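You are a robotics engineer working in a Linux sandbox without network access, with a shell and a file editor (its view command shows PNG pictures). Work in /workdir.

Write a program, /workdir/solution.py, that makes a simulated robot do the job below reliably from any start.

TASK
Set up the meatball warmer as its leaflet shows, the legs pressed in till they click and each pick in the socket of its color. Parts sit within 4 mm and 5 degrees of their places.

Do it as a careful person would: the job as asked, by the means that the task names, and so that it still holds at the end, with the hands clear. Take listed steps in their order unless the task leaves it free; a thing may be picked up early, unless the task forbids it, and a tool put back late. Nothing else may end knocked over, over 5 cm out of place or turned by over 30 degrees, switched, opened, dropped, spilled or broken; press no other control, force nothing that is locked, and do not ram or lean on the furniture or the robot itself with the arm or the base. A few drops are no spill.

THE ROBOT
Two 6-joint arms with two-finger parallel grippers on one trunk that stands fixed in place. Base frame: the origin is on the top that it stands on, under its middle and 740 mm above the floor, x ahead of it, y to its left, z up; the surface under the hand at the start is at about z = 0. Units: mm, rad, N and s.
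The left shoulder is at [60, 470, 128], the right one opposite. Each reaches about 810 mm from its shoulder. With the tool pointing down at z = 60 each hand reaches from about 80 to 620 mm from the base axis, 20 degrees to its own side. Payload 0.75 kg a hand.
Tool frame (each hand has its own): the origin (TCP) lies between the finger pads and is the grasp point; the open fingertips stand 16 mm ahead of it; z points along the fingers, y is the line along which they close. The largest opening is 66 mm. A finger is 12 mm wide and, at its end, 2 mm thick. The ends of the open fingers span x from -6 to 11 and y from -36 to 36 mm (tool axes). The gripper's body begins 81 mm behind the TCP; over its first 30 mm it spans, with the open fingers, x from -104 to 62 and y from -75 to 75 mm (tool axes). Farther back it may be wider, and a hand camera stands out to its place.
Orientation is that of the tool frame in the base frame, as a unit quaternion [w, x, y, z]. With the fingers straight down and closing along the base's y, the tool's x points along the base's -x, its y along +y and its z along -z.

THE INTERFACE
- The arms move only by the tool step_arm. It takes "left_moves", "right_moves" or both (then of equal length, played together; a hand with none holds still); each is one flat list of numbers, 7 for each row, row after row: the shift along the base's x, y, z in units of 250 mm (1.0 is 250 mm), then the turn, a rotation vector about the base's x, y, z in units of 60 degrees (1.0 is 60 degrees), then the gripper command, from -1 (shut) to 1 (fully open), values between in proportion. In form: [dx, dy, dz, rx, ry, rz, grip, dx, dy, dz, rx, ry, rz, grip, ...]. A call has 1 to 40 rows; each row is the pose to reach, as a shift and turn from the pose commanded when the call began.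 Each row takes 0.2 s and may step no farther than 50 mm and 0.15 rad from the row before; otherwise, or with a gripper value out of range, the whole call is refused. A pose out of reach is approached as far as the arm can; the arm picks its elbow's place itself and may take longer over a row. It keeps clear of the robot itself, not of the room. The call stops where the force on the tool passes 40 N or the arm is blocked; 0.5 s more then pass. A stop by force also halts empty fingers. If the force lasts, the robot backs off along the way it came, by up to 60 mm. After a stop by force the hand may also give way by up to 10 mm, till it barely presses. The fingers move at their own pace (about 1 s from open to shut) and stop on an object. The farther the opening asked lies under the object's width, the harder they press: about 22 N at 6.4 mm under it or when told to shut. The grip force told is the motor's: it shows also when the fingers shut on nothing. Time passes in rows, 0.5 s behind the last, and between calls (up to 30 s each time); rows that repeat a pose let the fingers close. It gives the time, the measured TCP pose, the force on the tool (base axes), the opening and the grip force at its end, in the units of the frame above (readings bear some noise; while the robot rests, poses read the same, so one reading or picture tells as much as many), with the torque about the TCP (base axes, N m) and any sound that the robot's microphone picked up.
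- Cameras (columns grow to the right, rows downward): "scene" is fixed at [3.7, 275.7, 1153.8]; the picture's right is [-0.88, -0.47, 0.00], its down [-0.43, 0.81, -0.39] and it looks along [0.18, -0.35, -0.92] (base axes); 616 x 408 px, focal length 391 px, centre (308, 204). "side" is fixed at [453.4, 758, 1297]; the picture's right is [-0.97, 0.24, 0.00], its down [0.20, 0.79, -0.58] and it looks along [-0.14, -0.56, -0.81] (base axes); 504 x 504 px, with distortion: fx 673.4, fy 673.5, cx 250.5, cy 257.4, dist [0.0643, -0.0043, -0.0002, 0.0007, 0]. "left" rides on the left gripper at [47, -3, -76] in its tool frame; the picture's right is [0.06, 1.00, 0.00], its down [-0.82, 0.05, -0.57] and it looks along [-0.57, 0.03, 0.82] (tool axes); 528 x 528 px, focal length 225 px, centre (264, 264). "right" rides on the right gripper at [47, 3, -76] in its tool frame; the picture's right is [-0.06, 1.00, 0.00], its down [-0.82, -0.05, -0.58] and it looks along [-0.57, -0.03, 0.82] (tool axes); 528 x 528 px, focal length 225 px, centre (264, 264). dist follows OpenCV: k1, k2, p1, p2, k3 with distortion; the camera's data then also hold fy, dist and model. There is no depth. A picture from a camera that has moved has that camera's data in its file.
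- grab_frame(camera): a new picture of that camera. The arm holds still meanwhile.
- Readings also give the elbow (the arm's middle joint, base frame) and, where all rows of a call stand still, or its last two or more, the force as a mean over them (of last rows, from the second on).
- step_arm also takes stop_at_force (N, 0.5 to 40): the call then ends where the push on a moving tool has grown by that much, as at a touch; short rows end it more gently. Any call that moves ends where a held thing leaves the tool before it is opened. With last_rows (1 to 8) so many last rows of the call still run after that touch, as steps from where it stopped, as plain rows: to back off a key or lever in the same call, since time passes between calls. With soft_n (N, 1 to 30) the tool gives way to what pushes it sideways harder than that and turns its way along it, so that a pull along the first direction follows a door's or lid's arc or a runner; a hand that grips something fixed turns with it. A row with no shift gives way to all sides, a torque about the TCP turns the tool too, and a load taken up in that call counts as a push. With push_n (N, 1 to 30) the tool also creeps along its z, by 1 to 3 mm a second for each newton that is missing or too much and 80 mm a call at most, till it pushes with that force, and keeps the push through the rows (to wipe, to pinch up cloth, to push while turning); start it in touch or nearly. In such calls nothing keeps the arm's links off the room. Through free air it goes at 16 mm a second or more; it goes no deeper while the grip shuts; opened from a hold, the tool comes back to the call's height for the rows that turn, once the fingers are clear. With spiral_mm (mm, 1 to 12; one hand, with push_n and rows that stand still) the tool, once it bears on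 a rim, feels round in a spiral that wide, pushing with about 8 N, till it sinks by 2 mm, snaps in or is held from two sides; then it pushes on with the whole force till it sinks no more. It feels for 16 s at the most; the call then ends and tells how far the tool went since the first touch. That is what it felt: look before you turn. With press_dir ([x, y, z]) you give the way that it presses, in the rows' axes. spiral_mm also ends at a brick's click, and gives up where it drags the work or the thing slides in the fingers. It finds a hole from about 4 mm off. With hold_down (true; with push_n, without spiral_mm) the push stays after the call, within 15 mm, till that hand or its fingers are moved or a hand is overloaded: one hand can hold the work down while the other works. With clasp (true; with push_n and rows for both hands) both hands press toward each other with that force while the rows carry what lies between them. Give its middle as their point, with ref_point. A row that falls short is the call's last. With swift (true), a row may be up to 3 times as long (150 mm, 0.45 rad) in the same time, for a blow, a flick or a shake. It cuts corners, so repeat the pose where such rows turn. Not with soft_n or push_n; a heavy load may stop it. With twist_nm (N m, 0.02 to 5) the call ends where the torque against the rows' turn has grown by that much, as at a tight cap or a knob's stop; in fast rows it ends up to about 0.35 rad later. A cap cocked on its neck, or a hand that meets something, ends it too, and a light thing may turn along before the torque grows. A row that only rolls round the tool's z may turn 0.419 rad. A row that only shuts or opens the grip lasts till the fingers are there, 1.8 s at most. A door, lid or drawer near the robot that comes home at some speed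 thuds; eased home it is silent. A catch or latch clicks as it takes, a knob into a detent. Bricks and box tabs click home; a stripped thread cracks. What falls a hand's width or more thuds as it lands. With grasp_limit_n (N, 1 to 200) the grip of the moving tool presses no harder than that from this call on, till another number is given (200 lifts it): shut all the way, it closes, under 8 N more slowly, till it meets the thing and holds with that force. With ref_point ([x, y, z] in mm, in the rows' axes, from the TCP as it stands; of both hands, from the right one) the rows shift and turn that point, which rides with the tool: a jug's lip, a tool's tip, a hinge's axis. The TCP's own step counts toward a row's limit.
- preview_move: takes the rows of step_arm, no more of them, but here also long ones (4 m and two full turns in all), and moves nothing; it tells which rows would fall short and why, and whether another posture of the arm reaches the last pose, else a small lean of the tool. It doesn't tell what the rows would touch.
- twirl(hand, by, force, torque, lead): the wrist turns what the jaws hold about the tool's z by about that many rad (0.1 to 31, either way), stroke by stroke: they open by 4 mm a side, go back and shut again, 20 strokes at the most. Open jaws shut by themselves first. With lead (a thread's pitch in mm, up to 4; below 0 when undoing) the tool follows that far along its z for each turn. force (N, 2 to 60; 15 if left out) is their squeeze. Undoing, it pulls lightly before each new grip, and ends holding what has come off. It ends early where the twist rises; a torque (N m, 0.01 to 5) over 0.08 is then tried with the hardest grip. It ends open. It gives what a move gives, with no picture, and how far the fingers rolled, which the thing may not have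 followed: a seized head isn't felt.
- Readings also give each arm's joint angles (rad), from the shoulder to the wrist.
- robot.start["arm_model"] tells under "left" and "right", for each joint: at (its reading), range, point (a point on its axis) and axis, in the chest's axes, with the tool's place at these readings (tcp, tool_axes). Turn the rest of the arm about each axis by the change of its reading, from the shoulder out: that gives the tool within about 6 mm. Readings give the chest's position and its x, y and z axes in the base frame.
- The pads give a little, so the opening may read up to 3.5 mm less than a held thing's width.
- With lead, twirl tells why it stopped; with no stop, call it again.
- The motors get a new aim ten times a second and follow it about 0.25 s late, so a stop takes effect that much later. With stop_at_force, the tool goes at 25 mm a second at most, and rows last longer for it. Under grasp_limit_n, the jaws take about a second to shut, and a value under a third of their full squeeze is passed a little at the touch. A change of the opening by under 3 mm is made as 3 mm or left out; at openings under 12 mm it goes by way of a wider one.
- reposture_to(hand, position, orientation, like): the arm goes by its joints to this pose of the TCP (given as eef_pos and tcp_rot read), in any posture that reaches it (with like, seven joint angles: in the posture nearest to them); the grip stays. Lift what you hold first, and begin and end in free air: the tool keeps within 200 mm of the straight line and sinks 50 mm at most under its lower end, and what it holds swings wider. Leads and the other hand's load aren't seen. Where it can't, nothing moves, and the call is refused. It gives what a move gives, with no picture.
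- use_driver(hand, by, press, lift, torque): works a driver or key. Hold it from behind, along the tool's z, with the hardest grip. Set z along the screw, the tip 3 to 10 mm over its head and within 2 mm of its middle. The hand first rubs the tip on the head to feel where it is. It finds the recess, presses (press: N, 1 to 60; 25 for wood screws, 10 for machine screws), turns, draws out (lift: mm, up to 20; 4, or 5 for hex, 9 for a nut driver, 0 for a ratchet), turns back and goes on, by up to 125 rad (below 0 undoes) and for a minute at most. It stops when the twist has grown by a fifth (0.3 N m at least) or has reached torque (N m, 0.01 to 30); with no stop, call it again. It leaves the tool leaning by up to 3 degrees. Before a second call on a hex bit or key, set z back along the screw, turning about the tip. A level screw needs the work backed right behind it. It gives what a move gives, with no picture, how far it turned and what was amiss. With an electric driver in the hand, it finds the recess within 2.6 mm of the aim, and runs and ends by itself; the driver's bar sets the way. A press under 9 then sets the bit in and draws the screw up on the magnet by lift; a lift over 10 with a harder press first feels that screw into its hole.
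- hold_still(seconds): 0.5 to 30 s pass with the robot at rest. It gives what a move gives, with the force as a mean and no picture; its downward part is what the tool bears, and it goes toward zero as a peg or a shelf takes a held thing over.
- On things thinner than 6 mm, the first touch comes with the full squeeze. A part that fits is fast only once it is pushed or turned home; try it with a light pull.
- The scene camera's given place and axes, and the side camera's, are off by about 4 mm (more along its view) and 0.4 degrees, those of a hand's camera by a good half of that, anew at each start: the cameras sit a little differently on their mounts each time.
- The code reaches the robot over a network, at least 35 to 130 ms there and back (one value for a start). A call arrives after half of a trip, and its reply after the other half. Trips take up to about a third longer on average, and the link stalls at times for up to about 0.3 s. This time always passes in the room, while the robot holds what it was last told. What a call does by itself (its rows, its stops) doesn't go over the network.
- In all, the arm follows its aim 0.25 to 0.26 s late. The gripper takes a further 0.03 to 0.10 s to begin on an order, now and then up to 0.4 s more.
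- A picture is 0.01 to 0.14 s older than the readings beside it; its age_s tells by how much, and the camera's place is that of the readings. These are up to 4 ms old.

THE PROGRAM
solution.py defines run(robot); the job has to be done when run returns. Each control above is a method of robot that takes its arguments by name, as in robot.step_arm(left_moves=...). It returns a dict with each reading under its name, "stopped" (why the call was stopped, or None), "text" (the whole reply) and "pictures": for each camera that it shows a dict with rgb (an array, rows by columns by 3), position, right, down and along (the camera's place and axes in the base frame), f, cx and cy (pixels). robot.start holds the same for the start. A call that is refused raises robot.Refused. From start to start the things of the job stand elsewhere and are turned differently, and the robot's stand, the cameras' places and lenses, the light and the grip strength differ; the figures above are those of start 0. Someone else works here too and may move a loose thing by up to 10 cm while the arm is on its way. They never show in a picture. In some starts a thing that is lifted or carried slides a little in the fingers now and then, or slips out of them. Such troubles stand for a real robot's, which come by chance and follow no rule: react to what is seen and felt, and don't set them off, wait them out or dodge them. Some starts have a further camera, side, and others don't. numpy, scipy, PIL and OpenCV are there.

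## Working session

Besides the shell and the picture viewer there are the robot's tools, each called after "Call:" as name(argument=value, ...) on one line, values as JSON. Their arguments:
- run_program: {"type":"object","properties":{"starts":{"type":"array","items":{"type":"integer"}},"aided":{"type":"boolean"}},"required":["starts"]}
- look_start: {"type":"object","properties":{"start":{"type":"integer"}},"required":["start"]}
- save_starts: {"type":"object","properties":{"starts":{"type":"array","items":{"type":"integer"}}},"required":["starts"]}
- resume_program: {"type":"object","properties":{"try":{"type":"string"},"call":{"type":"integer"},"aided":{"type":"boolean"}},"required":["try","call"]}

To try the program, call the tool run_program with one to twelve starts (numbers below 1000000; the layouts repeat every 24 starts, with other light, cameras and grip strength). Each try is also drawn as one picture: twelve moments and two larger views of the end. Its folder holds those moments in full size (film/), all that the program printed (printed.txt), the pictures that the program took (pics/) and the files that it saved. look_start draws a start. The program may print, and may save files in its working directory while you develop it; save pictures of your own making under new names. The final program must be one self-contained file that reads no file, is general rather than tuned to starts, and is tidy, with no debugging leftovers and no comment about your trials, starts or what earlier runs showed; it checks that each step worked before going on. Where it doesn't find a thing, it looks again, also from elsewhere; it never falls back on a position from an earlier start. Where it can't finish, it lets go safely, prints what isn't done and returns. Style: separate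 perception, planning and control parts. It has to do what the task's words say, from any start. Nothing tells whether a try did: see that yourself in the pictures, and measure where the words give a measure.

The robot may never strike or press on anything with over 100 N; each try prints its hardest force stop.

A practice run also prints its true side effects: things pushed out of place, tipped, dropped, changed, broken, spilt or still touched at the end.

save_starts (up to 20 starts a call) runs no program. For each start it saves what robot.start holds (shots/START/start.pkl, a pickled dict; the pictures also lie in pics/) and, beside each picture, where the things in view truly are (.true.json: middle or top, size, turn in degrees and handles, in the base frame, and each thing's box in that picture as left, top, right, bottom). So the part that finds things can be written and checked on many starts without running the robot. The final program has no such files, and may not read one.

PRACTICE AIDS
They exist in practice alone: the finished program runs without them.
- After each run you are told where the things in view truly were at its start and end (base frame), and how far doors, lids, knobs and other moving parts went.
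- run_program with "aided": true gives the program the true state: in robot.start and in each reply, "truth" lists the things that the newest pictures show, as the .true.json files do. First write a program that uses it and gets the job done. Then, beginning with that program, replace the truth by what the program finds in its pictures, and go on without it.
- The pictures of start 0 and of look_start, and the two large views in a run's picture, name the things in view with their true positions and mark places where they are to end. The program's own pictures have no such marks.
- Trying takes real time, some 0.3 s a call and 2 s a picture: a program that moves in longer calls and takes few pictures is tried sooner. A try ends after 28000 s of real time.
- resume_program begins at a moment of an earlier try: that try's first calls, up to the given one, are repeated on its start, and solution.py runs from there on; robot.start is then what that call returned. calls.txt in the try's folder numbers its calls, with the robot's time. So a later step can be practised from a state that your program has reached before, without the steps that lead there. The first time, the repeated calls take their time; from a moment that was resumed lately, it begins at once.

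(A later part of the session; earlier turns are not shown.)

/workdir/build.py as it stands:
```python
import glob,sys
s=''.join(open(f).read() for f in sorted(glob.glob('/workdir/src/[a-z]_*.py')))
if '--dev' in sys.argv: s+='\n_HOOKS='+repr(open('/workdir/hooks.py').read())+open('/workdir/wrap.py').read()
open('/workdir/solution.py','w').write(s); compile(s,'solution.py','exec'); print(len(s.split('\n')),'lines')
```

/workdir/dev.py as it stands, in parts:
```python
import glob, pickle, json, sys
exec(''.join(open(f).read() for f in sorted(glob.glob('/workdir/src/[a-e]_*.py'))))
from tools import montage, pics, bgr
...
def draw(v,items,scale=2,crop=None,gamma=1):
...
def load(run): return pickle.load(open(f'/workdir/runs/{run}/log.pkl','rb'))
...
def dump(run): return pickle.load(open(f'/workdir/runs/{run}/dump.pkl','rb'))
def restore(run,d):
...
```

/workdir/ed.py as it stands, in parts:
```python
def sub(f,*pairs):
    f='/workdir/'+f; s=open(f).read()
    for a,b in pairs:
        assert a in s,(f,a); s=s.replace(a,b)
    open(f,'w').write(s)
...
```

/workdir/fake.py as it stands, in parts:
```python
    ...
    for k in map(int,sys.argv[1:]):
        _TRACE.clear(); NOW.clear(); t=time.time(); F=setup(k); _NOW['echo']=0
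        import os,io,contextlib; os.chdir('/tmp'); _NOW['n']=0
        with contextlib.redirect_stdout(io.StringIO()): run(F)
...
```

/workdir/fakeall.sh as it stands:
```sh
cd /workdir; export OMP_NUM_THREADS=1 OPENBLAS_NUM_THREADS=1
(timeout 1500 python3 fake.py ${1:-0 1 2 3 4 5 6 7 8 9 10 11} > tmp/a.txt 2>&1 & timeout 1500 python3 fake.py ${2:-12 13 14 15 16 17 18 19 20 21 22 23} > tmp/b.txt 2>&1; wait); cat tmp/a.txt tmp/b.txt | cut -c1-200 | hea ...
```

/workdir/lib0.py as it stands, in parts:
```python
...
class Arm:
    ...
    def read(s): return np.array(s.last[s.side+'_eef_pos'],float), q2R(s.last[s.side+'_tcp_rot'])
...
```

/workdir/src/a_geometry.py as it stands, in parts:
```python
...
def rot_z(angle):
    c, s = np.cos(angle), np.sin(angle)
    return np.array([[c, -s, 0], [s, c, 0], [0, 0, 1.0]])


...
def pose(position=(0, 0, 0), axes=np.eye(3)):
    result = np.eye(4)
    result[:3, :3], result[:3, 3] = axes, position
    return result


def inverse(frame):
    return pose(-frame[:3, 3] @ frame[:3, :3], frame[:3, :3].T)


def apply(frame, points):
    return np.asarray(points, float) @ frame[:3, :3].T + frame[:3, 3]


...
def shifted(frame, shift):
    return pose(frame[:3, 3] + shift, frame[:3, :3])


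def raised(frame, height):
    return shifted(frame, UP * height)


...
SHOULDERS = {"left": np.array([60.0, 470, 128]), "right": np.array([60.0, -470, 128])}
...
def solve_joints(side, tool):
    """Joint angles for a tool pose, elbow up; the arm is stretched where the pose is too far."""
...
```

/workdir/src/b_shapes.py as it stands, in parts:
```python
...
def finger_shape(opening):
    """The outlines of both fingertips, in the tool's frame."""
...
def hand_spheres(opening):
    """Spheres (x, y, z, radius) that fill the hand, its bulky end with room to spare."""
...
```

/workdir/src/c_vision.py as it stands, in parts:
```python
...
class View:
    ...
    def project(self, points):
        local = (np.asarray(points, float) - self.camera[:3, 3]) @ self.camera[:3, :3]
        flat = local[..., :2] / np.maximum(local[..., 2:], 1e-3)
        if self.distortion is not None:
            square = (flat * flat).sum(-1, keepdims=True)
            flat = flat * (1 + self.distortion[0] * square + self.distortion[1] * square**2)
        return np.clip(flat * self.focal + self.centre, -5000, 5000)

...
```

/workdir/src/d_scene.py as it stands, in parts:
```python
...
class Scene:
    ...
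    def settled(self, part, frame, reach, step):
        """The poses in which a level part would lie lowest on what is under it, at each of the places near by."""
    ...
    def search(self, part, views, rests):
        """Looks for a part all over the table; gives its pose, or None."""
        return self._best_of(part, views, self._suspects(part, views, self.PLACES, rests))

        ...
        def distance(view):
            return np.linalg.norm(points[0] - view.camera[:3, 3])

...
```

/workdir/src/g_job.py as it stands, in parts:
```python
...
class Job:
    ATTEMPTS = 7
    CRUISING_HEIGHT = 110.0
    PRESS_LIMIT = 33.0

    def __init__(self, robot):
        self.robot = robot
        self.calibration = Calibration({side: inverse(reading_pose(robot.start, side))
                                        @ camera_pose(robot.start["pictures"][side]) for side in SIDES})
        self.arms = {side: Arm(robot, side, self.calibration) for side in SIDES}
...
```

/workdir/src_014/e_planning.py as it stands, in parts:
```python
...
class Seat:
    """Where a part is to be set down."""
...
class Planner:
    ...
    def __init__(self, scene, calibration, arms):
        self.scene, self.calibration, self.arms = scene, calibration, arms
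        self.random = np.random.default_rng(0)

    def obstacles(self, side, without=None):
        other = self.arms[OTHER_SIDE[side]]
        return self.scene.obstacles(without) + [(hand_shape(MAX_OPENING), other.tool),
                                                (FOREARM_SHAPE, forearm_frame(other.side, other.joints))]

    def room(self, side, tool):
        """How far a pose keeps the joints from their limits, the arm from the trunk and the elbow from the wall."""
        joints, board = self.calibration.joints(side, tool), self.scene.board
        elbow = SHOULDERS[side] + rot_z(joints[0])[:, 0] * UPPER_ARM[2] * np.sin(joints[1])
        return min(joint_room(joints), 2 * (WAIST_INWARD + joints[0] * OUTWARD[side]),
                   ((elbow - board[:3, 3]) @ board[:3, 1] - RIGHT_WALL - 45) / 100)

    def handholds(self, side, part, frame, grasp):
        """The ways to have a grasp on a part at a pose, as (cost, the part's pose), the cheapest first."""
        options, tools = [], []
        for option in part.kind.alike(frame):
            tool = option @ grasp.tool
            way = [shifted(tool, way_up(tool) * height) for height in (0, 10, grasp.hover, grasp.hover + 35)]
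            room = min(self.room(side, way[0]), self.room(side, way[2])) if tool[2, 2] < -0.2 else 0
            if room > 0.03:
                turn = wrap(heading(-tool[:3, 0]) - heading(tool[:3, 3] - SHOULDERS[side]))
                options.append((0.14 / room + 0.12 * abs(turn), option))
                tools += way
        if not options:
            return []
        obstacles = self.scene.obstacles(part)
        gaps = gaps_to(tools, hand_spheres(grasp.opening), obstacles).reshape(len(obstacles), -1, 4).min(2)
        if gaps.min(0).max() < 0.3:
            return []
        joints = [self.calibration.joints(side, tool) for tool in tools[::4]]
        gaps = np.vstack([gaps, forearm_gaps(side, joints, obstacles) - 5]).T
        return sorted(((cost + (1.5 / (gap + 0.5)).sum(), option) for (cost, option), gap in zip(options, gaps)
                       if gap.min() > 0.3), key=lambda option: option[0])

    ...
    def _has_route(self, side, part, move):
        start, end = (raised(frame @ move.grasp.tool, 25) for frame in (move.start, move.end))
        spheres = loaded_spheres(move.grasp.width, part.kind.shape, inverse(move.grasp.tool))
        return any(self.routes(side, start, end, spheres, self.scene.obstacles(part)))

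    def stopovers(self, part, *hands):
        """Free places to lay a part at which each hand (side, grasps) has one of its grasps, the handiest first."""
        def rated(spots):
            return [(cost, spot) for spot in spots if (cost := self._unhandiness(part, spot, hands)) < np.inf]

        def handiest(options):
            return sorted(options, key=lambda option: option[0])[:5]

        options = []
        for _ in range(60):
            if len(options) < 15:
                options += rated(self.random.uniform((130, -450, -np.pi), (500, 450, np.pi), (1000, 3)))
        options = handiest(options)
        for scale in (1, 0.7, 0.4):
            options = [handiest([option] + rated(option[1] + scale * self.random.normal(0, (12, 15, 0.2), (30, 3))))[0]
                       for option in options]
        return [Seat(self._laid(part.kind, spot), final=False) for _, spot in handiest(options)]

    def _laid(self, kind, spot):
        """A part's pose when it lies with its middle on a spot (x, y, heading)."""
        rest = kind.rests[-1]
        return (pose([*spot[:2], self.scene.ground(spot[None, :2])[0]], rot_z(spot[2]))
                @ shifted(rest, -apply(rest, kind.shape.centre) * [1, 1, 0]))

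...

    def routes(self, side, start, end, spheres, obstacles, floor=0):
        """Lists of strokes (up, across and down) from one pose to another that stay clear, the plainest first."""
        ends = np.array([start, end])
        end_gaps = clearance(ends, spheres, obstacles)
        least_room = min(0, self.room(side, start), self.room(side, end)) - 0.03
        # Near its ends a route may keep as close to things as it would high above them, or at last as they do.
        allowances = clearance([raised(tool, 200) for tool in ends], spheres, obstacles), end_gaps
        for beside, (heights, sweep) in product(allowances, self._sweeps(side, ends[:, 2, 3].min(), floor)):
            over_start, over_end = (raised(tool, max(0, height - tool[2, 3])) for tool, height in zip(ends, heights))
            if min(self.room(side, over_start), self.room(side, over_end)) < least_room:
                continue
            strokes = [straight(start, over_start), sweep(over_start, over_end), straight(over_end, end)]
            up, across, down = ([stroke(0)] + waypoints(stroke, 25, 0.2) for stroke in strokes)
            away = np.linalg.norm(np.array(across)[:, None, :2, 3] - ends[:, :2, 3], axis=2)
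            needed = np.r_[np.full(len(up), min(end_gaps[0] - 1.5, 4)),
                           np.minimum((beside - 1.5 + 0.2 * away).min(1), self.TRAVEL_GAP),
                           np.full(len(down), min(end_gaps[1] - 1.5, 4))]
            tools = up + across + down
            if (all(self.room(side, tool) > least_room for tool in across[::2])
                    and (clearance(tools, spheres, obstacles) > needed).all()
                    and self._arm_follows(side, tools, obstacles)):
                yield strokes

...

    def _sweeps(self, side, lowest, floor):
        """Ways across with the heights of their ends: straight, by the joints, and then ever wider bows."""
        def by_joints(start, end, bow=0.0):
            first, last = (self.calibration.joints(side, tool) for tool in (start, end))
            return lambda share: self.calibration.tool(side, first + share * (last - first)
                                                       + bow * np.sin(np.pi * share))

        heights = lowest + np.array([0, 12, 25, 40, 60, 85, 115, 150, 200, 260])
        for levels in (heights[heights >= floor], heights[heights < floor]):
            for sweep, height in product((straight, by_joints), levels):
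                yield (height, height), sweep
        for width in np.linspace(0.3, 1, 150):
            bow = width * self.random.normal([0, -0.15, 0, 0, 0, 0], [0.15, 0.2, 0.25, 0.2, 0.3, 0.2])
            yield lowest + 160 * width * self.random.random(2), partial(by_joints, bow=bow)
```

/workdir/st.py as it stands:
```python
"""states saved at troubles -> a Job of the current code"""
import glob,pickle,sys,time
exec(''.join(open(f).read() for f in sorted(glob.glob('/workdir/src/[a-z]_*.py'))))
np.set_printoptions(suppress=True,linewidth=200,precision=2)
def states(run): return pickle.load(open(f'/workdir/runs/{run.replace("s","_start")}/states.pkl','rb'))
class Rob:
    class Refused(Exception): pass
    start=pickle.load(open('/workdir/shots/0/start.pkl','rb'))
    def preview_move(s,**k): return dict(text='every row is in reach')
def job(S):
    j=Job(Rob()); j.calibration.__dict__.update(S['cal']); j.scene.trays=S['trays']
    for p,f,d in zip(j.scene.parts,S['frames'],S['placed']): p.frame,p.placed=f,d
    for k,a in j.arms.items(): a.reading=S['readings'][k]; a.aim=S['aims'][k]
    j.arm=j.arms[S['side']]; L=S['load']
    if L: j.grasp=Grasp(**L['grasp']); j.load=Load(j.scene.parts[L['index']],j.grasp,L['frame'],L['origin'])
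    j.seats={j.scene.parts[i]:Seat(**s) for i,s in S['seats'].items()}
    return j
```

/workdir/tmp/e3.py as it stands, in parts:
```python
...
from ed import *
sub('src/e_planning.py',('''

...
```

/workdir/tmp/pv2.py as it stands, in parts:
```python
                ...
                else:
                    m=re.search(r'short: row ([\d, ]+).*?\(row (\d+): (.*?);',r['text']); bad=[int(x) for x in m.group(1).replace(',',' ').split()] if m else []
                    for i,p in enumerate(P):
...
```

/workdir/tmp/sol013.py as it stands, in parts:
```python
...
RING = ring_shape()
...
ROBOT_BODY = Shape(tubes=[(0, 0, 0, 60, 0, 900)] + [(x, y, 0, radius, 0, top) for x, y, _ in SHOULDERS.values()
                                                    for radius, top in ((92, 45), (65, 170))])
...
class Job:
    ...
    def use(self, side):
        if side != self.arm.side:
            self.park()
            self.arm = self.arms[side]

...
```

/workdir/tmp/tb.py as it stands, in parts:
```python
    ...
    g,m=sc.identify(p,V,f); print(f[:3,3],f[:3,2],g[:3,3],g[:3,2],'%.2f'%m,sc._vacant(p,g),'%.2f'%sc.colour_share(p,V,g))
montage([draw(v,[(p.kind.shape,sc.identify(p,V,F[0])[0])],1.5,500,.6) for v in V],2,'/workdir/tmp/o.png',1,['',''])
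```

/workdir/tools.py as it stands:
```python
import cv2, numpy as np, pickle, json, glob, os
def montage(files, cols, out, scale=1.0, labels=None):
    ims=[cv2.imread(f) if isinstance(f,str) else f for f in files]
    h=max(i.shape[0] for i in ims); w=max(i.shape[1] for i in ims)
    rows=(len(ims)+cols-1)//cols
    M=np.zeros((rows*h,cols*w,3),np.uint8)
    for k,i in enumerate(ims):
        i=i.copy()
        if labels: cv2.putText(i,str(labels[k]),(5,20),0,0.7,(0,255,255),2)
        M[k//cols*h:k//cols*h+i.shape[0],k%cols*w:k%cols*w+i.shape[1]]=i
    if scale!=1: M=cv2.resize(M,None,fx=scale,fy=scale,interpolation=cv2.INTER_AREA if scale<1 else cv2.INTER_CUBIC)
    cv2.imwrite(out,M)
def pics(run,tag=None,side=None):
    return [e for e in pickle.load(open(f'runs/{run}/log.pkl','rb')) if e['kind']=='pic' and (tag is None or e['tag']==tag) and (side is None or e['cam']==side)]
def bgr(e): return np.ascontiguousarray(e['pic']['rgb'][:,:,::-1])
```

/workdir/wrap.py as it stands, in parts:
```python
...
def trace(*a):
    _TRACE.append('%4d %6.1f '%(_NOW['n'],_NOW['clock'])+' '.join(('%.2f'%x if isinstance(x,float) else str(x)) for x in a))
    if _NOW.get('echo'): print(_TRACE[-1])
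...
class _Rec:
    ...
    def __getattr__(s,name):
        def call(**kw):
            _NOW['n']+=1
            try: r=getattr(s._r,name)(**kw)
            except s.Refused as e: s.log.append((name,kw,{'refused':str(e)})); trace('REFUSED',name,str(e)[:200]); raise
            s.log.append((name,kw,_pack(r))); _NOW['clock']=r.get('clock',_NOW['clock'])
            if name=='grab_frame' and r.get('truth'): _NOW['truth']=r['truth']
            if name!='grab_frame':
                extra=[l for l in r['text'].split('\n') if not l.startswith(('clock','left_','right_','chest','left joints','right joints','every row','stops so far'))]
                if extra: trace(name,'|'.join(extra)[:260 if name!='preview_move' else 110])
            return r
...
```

```bash
cd /workdir; cat > tmp/pv3.py <<'E'
import sys; sys.path.insert(0,'/workdir')
from dev import *
import re
O=pickle.load(open('runs/015_start9/pv.pkl','rb')); X=[]
for P,t in O:
    m=re.search(r'\(row (\d+):',t); k=int(m.group(1))-1 if m else len(P)
    if k>7: X+=[(P[k-1],0)]+([(P[k],1)] if m else [])
pickle.dump(X,open('tmp/pvX.pkl','wb'))
H=hand_spheres(66); rows=[]
for p,b in X:
    q=solve_joints('right',p); W=pose(SHOULDERS['right']*[1,1,0],rot_z(q[0])); pts=apply(inverse(W)@p,H[:,:3])
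    g=ROBOT_BODY.distance(apply(p,H[:,:3]))-H[:,3]; i=g.argmin()
    rows.append((b,g[i],i,*pts[i],*q))
R=np.array(rows); B=R[R[:,0]==1]; print(len(B),np.percentile(B[:,1],[0,5,25,50,75,95,100]),'ok',np.percentile(R[R[:,0]==0][:,1],[0,5,25,50]))
for i in sorted(set(B[:,2])): 
    b=B[B[:,2]==i]; print(int(i),H[int(i)],len(b),np.percentile(b[:,1],[0,25,50,75,100]).round(),'z',np.percentile(b[:,5],[0,50,100]).round())
import matplotlib; matplotlib.use('Agg'); import matplotlib.pyplot as plt
f,a=plt.subplots(1,2,figsize=(12,5)); a[0].scatter(B[:,11],B[:,1],c=B[:,5],s=9); a[0].set_xlabel('roll'); s=a[1].scatter(np.hypot(B[:,3],B[:,4])-H[B[:,2].astype(int),3],B[:,5],c=B[:,2].clip(0,16),cmap='tab20',s=9); plt.colorbar(s); plt.savefig('tmp/o.png',dpi=80)
E
python3 tmp/pv3.py
```

```text
428 [-44.57 -24.21   4.19  17.95  25.36  34.04  47.36] ok [-44.17 -20.47  -2.57  17.56]
0 [-10. -58. -92.  24.] 46 [-27.   1.  18.  25.  35.] z [ 72. 129. 187.]
3 [-10.  58. -92.  24.] 45 [-5. 16. 21. 29. 39.] z [ 52. 131. 186.]
4 [ 15. -58. -92.  24.] 36 [-3. 12. 21. 28. 34.] z [ 36. 110. 187.]
7 [ 15.  58. -92.  24.] 36 [-11.  17.  21.  28.  37.] z [ 62. 122. 179.]
8 [ 50. -10. -80.  24.] 29 [-32.  -3.   7.  17.  35.] z [ 72. 107. 191.]
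9 [ 50.  10. -80.  24.] 48 [-22.  -2.   9.  17.  29.] z [ 67. 115. 172.]
10 [ -84.    0. -122.   34.] 64 [-45. -17.  -6.  16.  33.] z [ 82. 148. 221.]
13 [   0.    0. -180.   40.] 1 [28. 28. 28. 28. 28.] z [203. 203. 203.]
14 [   0.    0. -215.   40.] 1 [1. 1. 1. 1. 1.] z [191. 191. 191.]
15 [ -0.98 -33.99  15.2    0.99] 8 [11. 20. 26. 30. 38.] z [20. 53. 76.]
16 [-0.98 33.99 15.2   0.99] 4 [11. 12. 21. 33. 43.] z [12. 48. 81.]
17 [  3.51 -33.99  15.2    0.99] 4 [11. 25. 31. 33. 37.] z [50. 70. 75.]
19 [  8.01 -33.99  15.2    0.99] 10 [-3. 10. 19. 23. 33.] z [ 2. 35. 87.]
20 [ 8.01 33.99 15.2   0.99] 6 [ 9. 18. 20. 26. 39.] z [10. 24. 78.]
22 [-1.31 34.59 12.7   1.59] 2 [12. 13. 15. 17. 18.] z [46. 47. 48.]
25 [  7.91 -34.59  12.7    1.59] 2 [18. 20. 21. 22. 24.] z [21. 33. 46.]
26 [ 7.91 34.59 12.7   1.59] 1 [12. 12. 12. 12. 12.] z [46. 46. 46.]
28 [-1.76 35.43  9.2   2.43] 1 [25. 25. 25. 25. 25.] z [52. 52. 52.]
31 [  7.77 -35.43   9.2    2.43] 1 [25. 25. 25. 25. 25.] z [17. 17. 17.]
32 [ 7.77 35.43  9.2   2.43] 2 [16. 17. 18. 19. 20.] z [46. 47. 48.]
34 [-2.28 36.39  5.2   3.39] 1 [26. 26. 26. 26. 26.] z [51. 51. 51.]
37 [  7.61 -36.39   5.2    3.39] 2 [14. 16. 18. 20. 22.] z [43. 46. 49.]
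39 [ -2.93 -37.59   0.2    4.59] 2 [17. 20. 22. 24. 26.] z [42. 48. 55.]
40 [-2.93 37.59  0.2   4.59] 3 [15. 20. 25. 26. 26.] z [45. 49. 55.]
41 [  2.24 -37.59   0.2    4.59] 1 [15. 15. 15. 15. 15.] z [45. 45. 45.]
43 [  7.41 -37.59   0.2    4.59] 2 [18. 19. 20. 21. 22.] z [46. 49. 53.]
45 [ -3.84 -39.27  -6.8    6.27] 3 [-4.  8. 20. 20. 21.] z [ 45.  51. 171.]
46 [-3.84 39.27 -6.8   6.27] 3 [19. 20. 21. 21. 21.] z [46. 49. 54.]
49 [  7.13 -39.27  -6.8    6.27] 3 [23. 23. 24. 25. 27.] z [43. 45. 48.]
50 [ 7.13 39.27 -6.8   6.27] 4 [16. 17. 18. 21. 26.] z [45. 48. 56.]
51 [ -5.01 -41.43 -15.8    8.43] 5 [15. 17. 22. 23. 23.] z [46. 48. 55.]
52 [ -5.01  41.43 -15.8    8.43] 1 [18. 18. 18. 18. 18.] z [47. 47. 47.]
55 [  6.77 -41.43 -15.8    8.43] 5 [15. 23. 27. 28. 30.] z [46. 51. 55.]
56 [  6.77  41.43 -15.8    8.43] 5 [13. 16. 17. 27. 30.] z [44. 49. 53.]
57 [ -6.44 -44.07 -26.8   11.07] 7 [21. 26. 30. 31. 36.] z [ 50.  56. 113.]
58 [ -6.44  44.07 -26.8   11.07] 5 [-11.  24.  27.  28.  34.] z [ 49.  59. 153.]
61 [  6.33 -44.07 -26.8   11.07] 13 [21. 23. 25. 28. 47.] z [ 45.  53. 172.]
62 [  6.33  44.07 -26.8   11.07] 7 [16. 22. 28. 29. 36.] z [44. 49. 57.]
63 [-10.32 -45.   -39.8   12.  ] 1 [36. 36. 36. 36. 36.] z [65. 65. 65.]
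64 [-10.32  45.   -39.8   12.  ] 1 [-31. -31. -31. -31. -31.] z [151. 151. 151.]
66 [ -1.16  45.   -39.8   12.  ] 1 [-32. -32. -32. -32. -32.] z [148. 148. 148.]
67 [  8.  -45.  -39.8  12. ] 3 [-33. -25. -18. -11.  -4.] z [147. 160. 168.]
68 [  8.   45.  -39.8  12. ] 1 [-37. -37. -37. -37. -37.] z [138. 138. 138.]
72 [ -2.52  45.   -55.8   12.  ] 1 [-29. -29. -29. -29. -29.] z [143. 143. 143.]
74 [ 11.2  45.  -55.8  12. ] 1 [-19. -19. -19. -19. -19.] z [163. 163. 163.]Traceback (most recent call last):
  File "/workdir/tmp/pv3.py", line 17, in <module>
    import matplotlib; matplotlib.use('Agg'); import matplotlib.pyplot as plt
    ^^^^^^^^^^^^^^^^^
ModuleNotFoundError: No module named 'matplotlib'
```

```bash
cd /workdir; cat > tmp/pv4.py <<'E'
import sys; sys.path.insert(0,'/workdir')
from dev import *
import re
O=pickle.load(open('runs/015_start9/pv.pkl','rb')); Bd=[]; Ok=[]
for P,t in O:
    m=re.search(r'\(row (\d+):',t); k=int(m.group(1))-1 if m else len(P)
    if k>7:
        if m: Bd.append(shifted(P[k],(P[k-1][:3,3]-P[k][:3,3])/2))
        else: Ok.append(P[-1])
H=hand_spheres(66); grp=np.r_[[0]*8,1,1,2,2,3,3,3,[4]*(len(H)-15)]
def prep(L):
    A=[];Q=[]
    for p in L:
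        q=solve_joints('right',p); W=pose(SHOULDERS['right']*[1,1,0],rot_z(q[0])); A.append(apply(inverse(W)@p,H[:,:3])); Q.append(q)
    return np.array(A),np.array(Q)
def cyl(A,r,top):
    a,b=np.hypot(A[...,0],A[...,1])-r,A[...,2]-top; return np.hypot(np.maximum(a,0),np.maximum(b,0))+np.minimum(np.maximum(a,b),0)
def gap(x,A,Q,parts=False):
    r=H[:,3]+np.r_[x[4:8],0][grp]
    g=np.array([(cyl(A,x[0],x[1])-r).min(1),(cyl(A,x[2],x[3])-r).min(1)])
    return g if parts else g.min(0)
A,Q=prep(Bd); A2,Q2=prep(Ok)
for x0 in ([110,50,85,140,0,0,-10,-10],[110,70,70,170,10,0,-10,-10]):
    s=least_squares(lambda x:np.r_[gap(x,A,Q),np.minimum(gap(x,A2,Q2),0)],x0,loss='soft_l1',f_scale=3); g=gap(s.x,A,Q)
    print(s.x.round(),np.percentile(g,[0,5,25,50,75,95,100]).round(),np.percentile(gap(s.x,A2,Q2),[0,5,25]).round(),np.bincount(gap(s.x,A,Q,1).argmin(0)))
E
python3 tmp/pv4.py
```

```text
[114.  80.  92.  97.  -4. -18.  -1. -10.] [-13.  -9.  -4.   0.   3.   9.  57.] [-8. -1.  9.] [376  52]
[114.  83.  35. 176.  -6. -17.  -1. -10.] [-28.  -8.  -3.   0.   3.   9.  59.] [-12.   3.  10.] [411  17]
```

```bash
cd /workdir; python3 build.py --dev; grep "GRABBED pot ring" runs/013_start20/trace.txt runs/014*/trace.txt runs/013_start1[68]/trace.txt | cut -c1-120; grep -B8 "GRABBED pot ring" runs/013_start20/trace.txt runs/014*/trace.txt runs/013_start1[68]/trace.txt | grep plan | cut -c6-120; python3 - <<'E'
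import sys; sys.path.insert(0,'/workdir')
from dev import *
ims=[];lab=[]
for run in ('013_start20','014_start111','013_start16'):
    D=dump(run); E=[d for d in D if d['part']=='pot ring' and len(d['views'])==1 and d['pivot'] is not None]
    ns=sorted(set(d['n'] for d in E)); ns=[470,501,505,ns[3]] if '20' in run else ns[:2]
    for n in ns:
        d=max((d for d in E if d['n']==n),key=lambda d:d['merit']); sc,p,V=restore(run,d); v=V[0]
        v.free[:]=1; im=draw(v,[(RING,d['frame']),(finger_shape(d['views'][0]['opening']),v.tool)],3,None,.55); c=(v.project(apply(v.tool,[3,0,10]))*3).astype(int)
        ims.append(im[c[1]-190:c[1]+110,c[0]-150:c[0]+150]); lab.append(f'{run[9:]}:{n}')
montage(ims,4,'tmp/o.png',1,lab)
E
```

```text
2021 lines
runs/013_start20/trace.txt: 468  641.3   GRABBED pot ring width 16.40 in hand [-0.3 -0.1 -0.3 -0.1  0.   0.9]
runs/013_start20/trace.txt: 499  691.7   GRABBED pot ring width 16.40 in hand [ 0.8 -0.  -0.6  0.2  0.2  1.2]
runs/013_start20/trace.txt: 792 1241.8   GRABBED pot ring width 16.40 in hand [ 0.2 -0.  -1.5  0.1  0.4  0.8]
runs/014_start101/trace.txt: 430  774.5   GRABBED pot ring width 16.30 in hand [-0.1  0.1 -1.   0.2  0.1 -0.2]
runs/014_start106/trace.txt: 435  787.8   GRABBED pot ring width 17.90 in hand [-0.4 -0.1 -0.9 -0.3 -0.3  0.1]
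runs/014_start111/trace.txt: 429  760.5   GRABBED pot ring width 16.60 in hand [-0.4 -0.2 -1.9 -0.5 -0.4  0.5]
runs/013_start16/trace.txt: 426  596.5   GRABBED pot ring width 16.50 in hand [ 0.1  0.  -0.1  0.   0.1 -0.2]
runs/013_start18/trace.txt: 450  625.7   GRABBED pot ring width 16.40 in hand [-1.2 -0.1 -0.4 -0.2 -0.1  0.6]
013_start20/trace.txt- 458  628.1   plan left 2.93 grasp 22 to [344.4 -48.   84.8] [0. 0. 1.] q [-0.6 -0.3  2.6  0.
013_start20/trace.txt- 489  678.3   plan left 3.08 grasp 23 to [344.4 -48.   84.8] [0. 0. 1.] q [-0.8 -0.3  2.6  0.
013_start20/trace.txt- 782 1227.5   plan right 2.46 grasp 48 to [344.4 -48.   84.8] [0. 0. 1.] q [ 0.8  0.6  1.2  0
014_start101/trace.txt- 420  757.0   plan left 3.10 grasp 22 to [332.6 -49.7  84.8] [0. 0. 1.] q [-0.9 -0.3  2.6  0
014_start106/trace.txt- 425  768.8   plan left 2.95 grasp 27 to [330.2 -52.2  84.8] [0. 0. 1.] q [-0.2 -0.1  2.5 -0
014_start111/trace.txt- 419  740.3   plan left 3.09 grasp 27 to [331.9 -51.5  84.8] [0. 0. 1.] q [-0.9 -0.2  2.5 -0
013_start16/trace.txt- 416  582.8   plan left 2.79 grasp 27 to [336.4 -50.4  84.8] [0. 0. 1.] q [ 0.  -0.1  2.5 -0.
013_start18/trace.txt- 439  612.2   plan left 3.21 grasp 22 to [341.  -48.3  84.8] [0. 0. 1.] q [-1.  -0.3  2.7 -0.
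```

View /workdir/tmp/o.png

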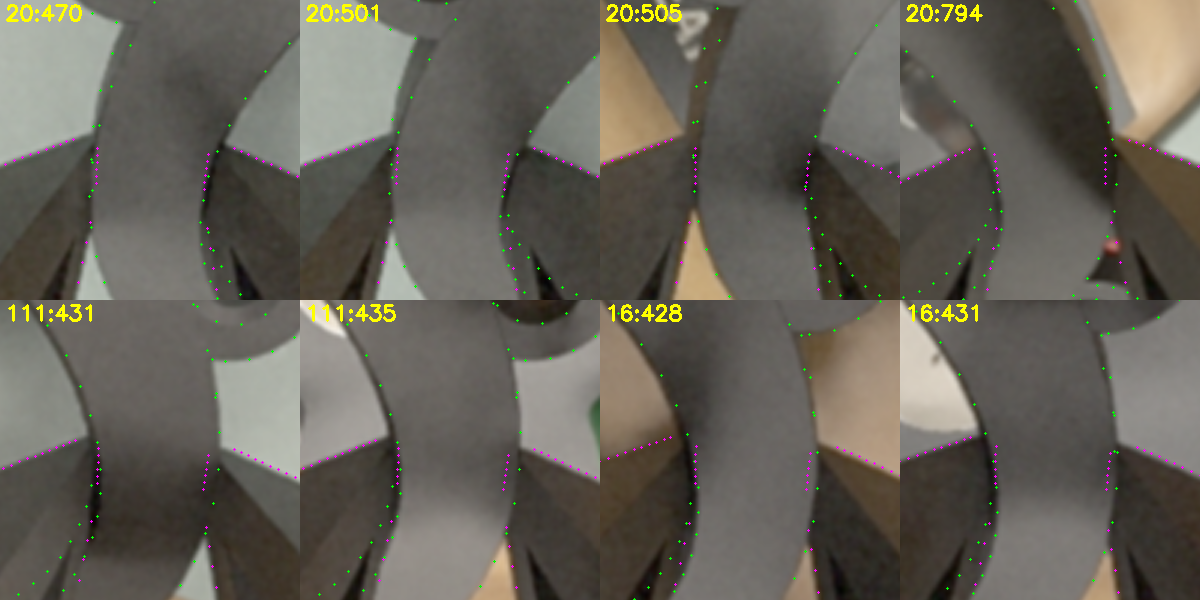

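```bash
cd /workdir; python3 - <<'E'
import pickle,glob,re,numpy as np
np.set_printoptions(suppress=True,precision=1,linewidth=200)
for f in sorted(glob.glob('runs/01[34]*/trace.txt')):
    T=open(f).read().split('\n'); I=[i for i,l in enumerate(T) if 'GRABBED pot ring' in l]
    if not I: continue
    L=pickle.load(open(f.replace('trace.txt','log.pkl'),'rb'))
    for i in I:
        n=int(T[i].split()[0]); s='left' if 'left_moves' in L[n][1] else 'right'
        loads=[re.search(r'\[(.*?)\]',l).group(1).split()[3] for l in T[i:i+22] if '    load' in l]
        print(f[5:17],n,s,'grip',L[n][2][s+'_gripper_force'],L[n+1][2][s+'_gripper_force'],'w',L[n][2][s+'_width'],'roll',loads)
E
```

```text
013_start12/ 442 left grip 25.0 24.7 w 17.0 roll ['-0.1', '-0.1']
013_start13/ 546 left grip 32.7 33.1 w 17.9 roll ['0.1', '0.1']
013_start13/ 582 left grip 32.4 33.2 w 16.6 roll ['-0.6', '-0.9']
013_start16/ 426 left grip 27.4 27.4 w 16.5 roll ['-0.6', '-1.']
013_start18/ 450 left grip 33.0 33.0 w 16.4 roll ['0.2', '0.']
013_start19/ 456 left grip 29.6 29.6 w 17.2 roll ['-0.2', '-0.5']
013_start20/ 468 left grip 32.7 32.7 w 16.4 roll ['2.9', '3.9']
013_start20/ 499 left grip 33.0 32.9 w 16.4 roll ['3.9', '3.9']
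013_start20/ 792 right grip 32.6 32.6 w 16.4 roll ['0.1', '-0.']
013_start5/t 462 left grip 25.2 25.0 w 16.7 roll ['-0.1', '-0.']
014_start101 430 left grip 25.7 26.0 w 16.3 roll ['-0.1', '-0.2', '-0.2']
014_start106 435 left grip 33.4 32.7 w 17.9 roll ['-0.2', '-0.4', '-0.4', '-0.7', '-0.7']
014_start111 429 left grip 27.6 28.4 w 16.6 roll ['0.', '-0.1', '-0.2', '-0.4', '-0.4']
```

```bash
cd /workdir; export OMP_NUM_THREADS=1 OPENBLAS_NUM_THREADS=1; sed -i "s#os.chdir('/tmp')#os.makedirs(f'/workdir/runs/fake_start{k}',exist_ok=True); os.chdir(f'/workdir/runs/fake_start{k}')#" fake.py; sed -i "s#s.log.append((name,kw,_pack(r)));#s.log.append((name,kw,_pack(r) if not _NOW.get('fake') else 0));#" wrap.py; python3 build.py --dev; bash fakeall.sh "6 22" "14 5"; for k in 6 14 22 5; do grep -B7 -A7 -m1 "TROUBLE" runs/fake_start$k/trace.txt | grep -e TROUBLE -e plan -e LOCATED -e GRAB | cut -c1-5,13-170; done; cat tmp/nw.py
```

```text
2046 lines
6 sim 1144 cpu 89 cover 2 plans 22 max cost 5.74 options 1 ['right 5.74 8 to [238.6 127.2 15.7]', 'left 3.73 0 to [378.2 59.7 21.7]']
 610  704.9 TROUBLE in advance no grasp takes the yellow pick to its place
22 sim 1163 cpu 76 cover 2 plans 23 max cost 5.84 options 1 ['right 5.01 7 to [97. 23. 5.7]', 'left 4.10 1 to [394.8 60. 21.7]']
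 623  719.5 TROUBLE in advance the right arm finds no way
14 sim 1146 cpu 85 cover 2 plans 23 max cost 4.89 options 0 ['right 4.89 8 to [291.9 79. 15.7]', 'left 3.23 0 to [384.3 10.7 21.7]']
 617  706.7 TROUBLE in advance the right arm finds no way
5 sim 1152 cpu 57 cover 3 plans 23 max cost 6.61 options 0 ['right 5.16 7 to [88.6 32.7 5.7]', 'left 4.04 1 to [395.2 65.4 21.7]']
 620  714.2 TROUBLE in advance the right arm finds no way
 601 LOCATED green pick left [ 55.  115.   21.7] tilt [0. 0.] yaw -90.00
 610 LOCATED yellow pick right [ 147.9 -205.3   16. ] tilt [  0.  -57.3] yaw -0.51
 610 TROUBLE in plan no grasp takes the yellow pick to its place
 610 TROUBLE in advance no grasp takes the yellow pick to its place
 616 LOCATED yellow pick right [ 147.9 -205.3   16. ] tilt [  0.  -57.3] yaw -0.51
 616   plan right 5.22 grasp 7 to [84.6 35.7  5.7] [1.  0.3 0. ] q [ 0.1  0.4  1.8  0.4  1.  -1.7]
 626   GRABBED yellow pick width 11.40 in hand [-0. -0. -0. -0.  0.  0.]
  15 TROUBLE in travel the left arm finds no way
  96 LOCATED candle cup right [-142.7 -419.2   10.2] tilt [0. 0.] yaw -151.16
  96   plan right 3.58 grasp 2 to [337.5 -77.4  21. ] [0. 0. 1.] q [-0.4 -0.3  2.6 -0.   1.  -0.1]
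 106   GRABBED candle cup width 45.60 in hand [-0.  0. -0.  0. -0.  0.]
 603 LOCATED green pick left [ 55.  115.   21.7] tilt [0. 0.] yaw -90.00
 611 LOCATED yellow pick right [ 133.6 -204.9   16. ] tilt [  0.  -57.3] yaw -0.11
 611   plan right 5.84 grasp 2 to [91.  29.4  5.7] [0.9 0.3 0. ] q [0.1 0.4 1.8 0.4 1.  1.4]
 621   GRABBED yellow pick width 11.40 in hand [-0.  0. -0.  0. -0. -0.]
 623 TROUBLE in travel the right arm finds no way
 623 TROUBLE in put the right arm finds no way
 623 TROUBLE in advance the right arm finds no way
 600 LOCATED green pick left [ 55.  115.   21.7] tilt [0. 0.] yaw -90.00
 608 LOCATED yellow pick right [ 133.1 -211.3   16. ] tilt [  0.  -57.3] yaw -0.12
 608   plan right 6.61 grasp 2 to [90.1 30.6  5.7] [0.9 0.3 0. ] q [0.1 0.4 1.8 0.4 1.  1.4]
 618   GRABBED yellow pick width 11.40 in hand [ 0. -0. -0. -0. -0.  0.]
 620 TROUBLE in travel the right arm finds no way
 620 TROUBLE in put the right arm finds no way
 620 TROUBLE in advance the right arm finds no way
import sys; sys.path.insert(0,'/workdir')
from st import *
for a in sys.argv[1:]:
    run,k=a.split(':'); S=states(run)[int(k)]; j=job(S); arm=j.arm; P=j.planner; L=j.load
    sp=loaded_spheres(arm.width,L.part.kind.shape,L.frame) if L else hand_spheres(arm.width); ob=P.obstacles(arm.side)
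    print(a,S['n'],S['why'],L and str(L.part),'q',arm.joints,'room %.2f'%P.room(arm.side,arm.tool),'gap',clearance([arm.tool],sp,ob),arm.tool[:3,3],'ends',len(S['ends']))
    for e in S['ends'][:3]:
        t=time.time(); R=list(islice(P.routes(arm.side,arm.tool,e,sp,ob),4))
        print('   q',j.calibration.joints(arm.side,e),'room %.2f'%P.room(arm.side,e),'gap',clearance([e],sp,ob),e[:3,3],'routes',len(R),'%.1fs'%(time.time()-t),[round(P.room(arm.side,raised(arm.tool,h)),2) for h in (0,30,60,100,150)],[round(P.room(arm.side,raised(e,h)),2) for h in (0,30,60,100,150)])
```

```bash
cd /workdir; export OMP_NUM_THREADS=1 OPENBLAS_NUM_THREADS=1; python3 tmp/nw.py fakes22:0 fakes5:0 fakes14:1; grep " plan " runs/fake_start{22,5,6}/trace.txt | tail -n +14 | grep -v "21.7\]" | grep "\.7\]" | cut -c11-18,37-150;  grep -h " plan " runs/014_start1{01,06,11}/trace.txt | grep -v "21.7\]" | grep "5\.7\]" | cut -c13-150
```

```text
start22/4.1   plan right 5.01 grasp 7 to [97.  23.   5.7] [0.9 0.4 0. ] q [ 0.2 -0.2  2.5  0.5  0.8 -1.7]
start22/4.4   plan right 5.84 grasp 2 to [91.  29.4  5.7] [0.9 0.3 0. ] q [0.1 0.4 1.8 0.4 1.  1.4]
start22/2.7   plan right 5.08 grasp 7 to [87.3 29.   5.7] [0.9 0.3 0. ] q [ 0.1  0.4  1.8  0.4  1.  -1.7]
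start22/5.8   plan right 5.18 grasp 7 to [112.9  -8.7   5.7] [0.8 0.6 0. ] q [ 0.2  0.1  2.3  0.5  0.8 -1.7]
start5/t.4   plan right 5.16 grasp 7 to [88.6 32.7  5.7] [0.9 0.3 0. ] q [ 0.2 -0.2  2.5  0.5  0.8 -1.7]
start5/t.1   plan right 6.61 grasp 2 to [90.1 30.6  5.7] [0.9 0.3 0. ] q [0.1 0.4 1.8 0.4 1.  1.4]
start5/t.4   plan right 5.17 grasp 7 to [101.3  -6.3   5.7] [0.8 0.5 0. ] q [ 0.1  0.4  1.8  0.4  1.  -1.7]
start5/t.5   plan right 4.43 grasp 4 to [ 156.8 -248.3    5.7] [0.3 1.  0. ] q [0.4 0.1 2.2 0.  0.9 1.9]
start6/t.7   plan left 3.09 grasp 47 to [324.2 -55.8  84.8] [0. 0. 1.] q [-0.2 -0.3  2.6 -0.2  0.7  0.7]
start6/t.0   plan right 5.74 grasp 8 to [238.6 127.2  15.7] [-0.2  1.   0. ] q [ 0.9  0.2  2.2 -0.4  1.3  2.7]
start6/t.9   plan right 5.22 grasp 7 to [84.6 35.7  5.7] [1.  0.3 0. ] q [ 0.1  0.4  1.8  0.4  1.  -1.7]
start6/t.1   plan right 5.52 grasp 8 to [236.3 127.   15.7] [-0.1  1.   0. ] q [ 0.7  0.4  1.9 -0.5  1.4  2.5]
  plan right 6.08 grasp 7 to [87.7 28.3  5.7] [0.9 0.4 0. ] q [ 0.2 -0.2  2.5  0.5  0.7 -1.7]
  plan right 5.62 grasp 2 to [81.7 27.8  5.7] [0.9 0.4 0. ] q [0.1 0.4 1.8 0.4 1.  1.4]
  plan right 5.19 grasp 9 to [ 54.7 166.8   5.7] [ 0.8 -0.6  0. ] q [-0.1  0.1  2.3  0.9  0.9 -2.3]
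  plan right 5.13 grasp 7 to [81.4 35.2  5.7] [0.9 0.3 0. ] q [ 0.2 -0.2  2.5  0.5  0.7 -1.7]
  plan right 5.60 grasp 7 to [89.8 -1.3  5.7] [0.9 0.5 0. ] q [ 0.1  0.4  1.8  0.5  1.  -1.7]
  plan right 5.44 grasp 2 to [87.2  9.   5.7] [0.9 0.5 0. ] q [0.1 0.1 2.3 0.5 0.8 1.4]
  plan right 5.59 grasp 8 to [251.9 120.1  15.7] [-0.1  1.   0. ] q [ 0.9  0.2  2.2 -0.5  1.3  2.7]
  plan right 5.28 grasp 9 to [181.3 244.   15.7] [ 0.3 -1.   0. ] q [-0.   0.4  1.8  0.8  1.  -2.1]
  plan right 5.92 grasp 8 to [241.2 124.5  15.7] [-0.2  1.   0. ] q [ 0.7  0.4  2.  -0.6  1.3  2.6]Traceback (most recent call last):
  File "/workdir/tmp/nw.py", line 6, in <module>
    print(a,S['n'],S['why'],L and str(L.part),'q',arm.joints,'room %.2f'%P.room(arm.side,arm.tool),'gap',clearance([arm.tool],sp,ob),arm.tool[:3,3],'ends',len(S['ends']))
                                                                                                                                                               ~^^^^^^^^
KeyError: 'ends'
```

```bash
cd /workdir; export OMP_NUM_THREADS=1 OPENBLAS_NUM_THREADS=1; sed -i 's/_TRACE.clear(); NOW.clear();/_TRACE.clear(); _STATES.clear(); NOW.clear();/' fake.py; python3 tmp/nw.py fakes22:-1 fakes5:-1 fakes14:-1 | cut -c1-220
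```

```text
fakes22:-1 623 travel: the right arm finds no way yellow pick q [0.1  0.35 1.76 0.41 1.03 1.46] room 0.78 gap [20.34] [ 474.   -359.28   47.89] ends 3
   q [1.24 1.05 0.41 0.29 1.9  0.96] room -0.04 gap [35.63] [184.61  63.42  72.59] routes 0 2.0s [np.float64(0.78), np.float64(0.85), np.float64(0.89), np.float64(0.79), np.float64(0.64)] [np.float64(-0.04), np.float64(-
   q [1.24 1.03 0.51 0.28 1.82 0.93] room 0.06 gap [35.04] [184.61  63.42  52.59] routes 0 1.7s [np.float64(0.78), np.float64(0.85), np.float64(0.89), np.float64(0.79), np.float64(0.64)] [np.float64(0.06), np.float64(-0.
   q [1.24 1.03 0.57 0.28 1.76 0.92] room 0.12 gap [16.04] [184.61  63.42  33.59] routes 0 1.6s [np.float64(0.78), np.float64(0.85), np.float64(0.89), np.float64(0.79), np.float64(0.64)] [np.float64(0.12), np.float64(0.0
fakes5:-1 620 travel: the right arm finds no way yellow pick q [0.1  0.35 1.76 0.41 1.03 1.46] room 0.78 gap [20.34] [ 474.   -360.28   47.89] ends 3
   q [1.25 1.07 0.37 0.29 1.92 0.96] room -0.08 gap [35.13] [183.58  64.86  72.59] routes 0 1.4s [np.float64(0.78), np.float64(0.85), np.float64(0.89), np.float64(0.79), np.float64(0.64)] [np.float64(-0.08), np.float64(-
   q [1.25 1.04 0.48 0.28 1.83 0.94] room 0.03 gap [35.04] [183.58  64.86  52.59] routes 0 1.0s [np.float64(0.78), np.float64(0.85), np.float64(0.89), np.float64(0.79), np.float64(0.64)] [np.float64(0.03), np.float64(-0.
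   q [1.25 1.04 0.55 0.28 1.77 0.92] room 0.10 gap [16.04] [183.58  64.86  33.59] routes 0 1.3s [np.float64(0.78), np.float64(0.85), np.float64(0.89), np.float64(0.79), np.float64(0.64)] [np.float64(0.1), np.float64(-0.0
fakes14:-1 617 travel: the right arm finds no way yellow pick q [-0.01  0.32  1.8   0.4   1.06 -1.78] room 0.81 gap [20.34] [ 468.   -405.02   50.17] ends 3
   q [ 1.21  0.88  0.69 -0.05  1.22  0.15] room 0.21 gap [40.] [295.25 121.99  84.87] routes 0 3.8s [np.float64(0.81), np.float64(0.88), np.float64(0.87), np.float64(0.76), np.float64(0.61)] [np.float64(0.21), np.float64
   q [ 1.21  0.88  0.75 -0.05  1.16  0.15] room 0.21 gap [35.04] [295.25 121.99  64.87] routes 0 4.0s [np.float64(0.81), np.float64(0.88), np.float64(0.87), np.float64(0.76), np.float64(0.61)] [np.float64(0.21), np.float
   q [ 1.21  0.89  0.8  -0.05  1.11  0.16] room 0.21 gap [16.04] [295.25 121.99  45.87] routes 0 3.9s [np.float64(0.81), np.float64(0.88), np.float64(0.87), np.float64(0.76), np.float64(0.61)] [np.float64(0.21), np.float
```

```bash
cd /workdir; python3 - <<'E'
from ed import *
sub('src/e_planning.py',
('''                options.append((0.14 / room + 0.12 * abs(turn), option))
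''','''                options.append((0.14 / room + 0.12 * abs(turn) + 4 * max(0, 0.15 - self.room(side, way[3])), option))
'''),
('''        self.random = np.random.default_rng(0)
''','''        self.random = np.random.default_rng(0)
        self.handy_spots = []
'''),
('''        options = []
        for _ in range(60):''','''        options = rated(self.handy_spots)
        for _ in range(60):'''),
('''        return [Seat(self._laid(part.kind, spot), final=False) for _, spot in handiest(options)]
''','''        self.handy_spots += [spot for _, spot in options]
        return [Seat(self._laid(part.kind, spot), final=False) for _, spot in handiest(options)]
'''),
('''        start, end = (raised(frame @ move.grasp.tool, 25) for frame in (move.start, move.end))
''','''        """Whether a way for the loaded hand turns up after a short search."""
        start, end = (raised(frame @ move.grasp.tool, 20) for frame in (move.start, move.end))
'''),
('self.scene.obstacles(part)))\n\n    def stopovers','self.scene.obstacles(part), bows=60))\n\n    def stopovers'),
('obstacles, floor=0):','obstacles, floor=0, bows=250):'),
('ends[:, 2, 3].min(), floor)):','ends[:, 2, 3].min(), floor, bows)):'),
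('def _sweeps(self, side, lowest, floor):','def _sweeps(self, side, lowest, floor, bows):'),
('''        for width in np.linspace(0.3, 1, 150):
            bow = width * self.random.normal([0, -0.15, 0, 0, 0, 0], [0.15, 0.2, 0.25, 0.2, 0.3, 0.2])
            yield lowest + 160 * width * self.random.random(2), partial(by_joints, bow=bow)
''','''        random = np.random.default_rng(0)
        for width in np.minimum(0.3 + np.arange(bows) / 120, 1):
            bow = width * random.normal([0, -0.15, 0, 0, 0, 0], [0.15, 0.2, 0.25, 0.2, 0.3, 0.2])
            yield lowest + 160 * width * random.random(2), partial(by_joints, bow=bow)
'''))
sub('src/g_job.py',('ATTEMPTS = 7','ATTEMPTS = 10'))
E
python3 build.py --dev; bash fakeall.sh "6 22 0 1 2 3" "14 5 7 21 23 17"
```

```text
2050 lines
6 sim 1108 cpu 57 cover 2 plans 22 max cost 5.73 options 0 ['right 5.73 2 to [81.6 16.6 5.7]', 'left 4.18 1 to [378.2 59.7 21.7]']
22 sim 1097 cpu 64 cover 2 plans 22 max cost 5.13 options 0 ['right 5.13 7 to [93.7 14. 5.7]', 'left 4.15 1 to [394.8 60. 21.7]']
0 sim 1112 cpu 61 cover 3 plans 22 max cost 5.32 options 0 ['right 5.32 7 to [87.8 24.7 5.7]', 'left 4.16 1 to [389.8 60.2 21.7]']
1 sim 1109 cpu 72 cover 3 plans 22 max cost 4.98 options 0 ['right 4.36 4 to [ 156.8 -252.2', 'left 4.87 0 to [398.5 64.6 21.7]']
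2 sim 1096 cpu 64 cover 3 plans 22 max cost 5.25 options 0 ['right 5.25 9 to [ 65.9 185.4', 'left 4.54 1 to [385.9 66.9 21.7]']
3 sim 1111 cpu 76 cover 3 plans 22 max cost 5.13 options 0 ['right 4.29 4 to [ 169.4 -259.5', 'left 4.86 0 to [402.7 59.6 21.7]']
14 sim 1120 cpu 50 cover 2 plans 22 max cost 4.89 options 0 ['right 4.89 8 to [288.9 81. 15.7]', 'left 3.24 0 to [384.3 10.7 21.7]']
5 sim 1080 cpu 67 cover 3 plans 22 max cost 5.14 options 0 ['right 5.14 9 to [ 71.2 188.4', 'left 4.32 1 to [395.2 65.4 21.7]']
7 sim 1088 cpu 54 cover 3 plans 22 max cost 5.16 options 0 ['right 5.16 9 to [ 71.2 188.4', 'left 4.34 1 to [394.3 68. 21.7]']
21 sim 1109 cpu 64 cover 3 plans 22 max cost 5.57 options 0 ['right 5.57 2 to [84.2 15.2 5.7]', 'left 4.24 1 to [384.2 63.6 21.7]']
23 sim 1092 cpu 56 cover 3 plans 22 max cost 5.43 options 0 ['right 5.43 7 to [86.7 19.9 5.7]', 'left 4.14 1 to [389.7 64.3 21.7]']
17 sim 1134 cpu 74 cover 3 plans 22 max cost 5.05 options 0 ['right 4.60 6 to [ 160.5 -206.1', 'left 4.50 0 to [391.2 121.6 21.7]']
```

```bash
cd /workdir; rm -rf runs/fake_start*
```

```text
(no output)
```

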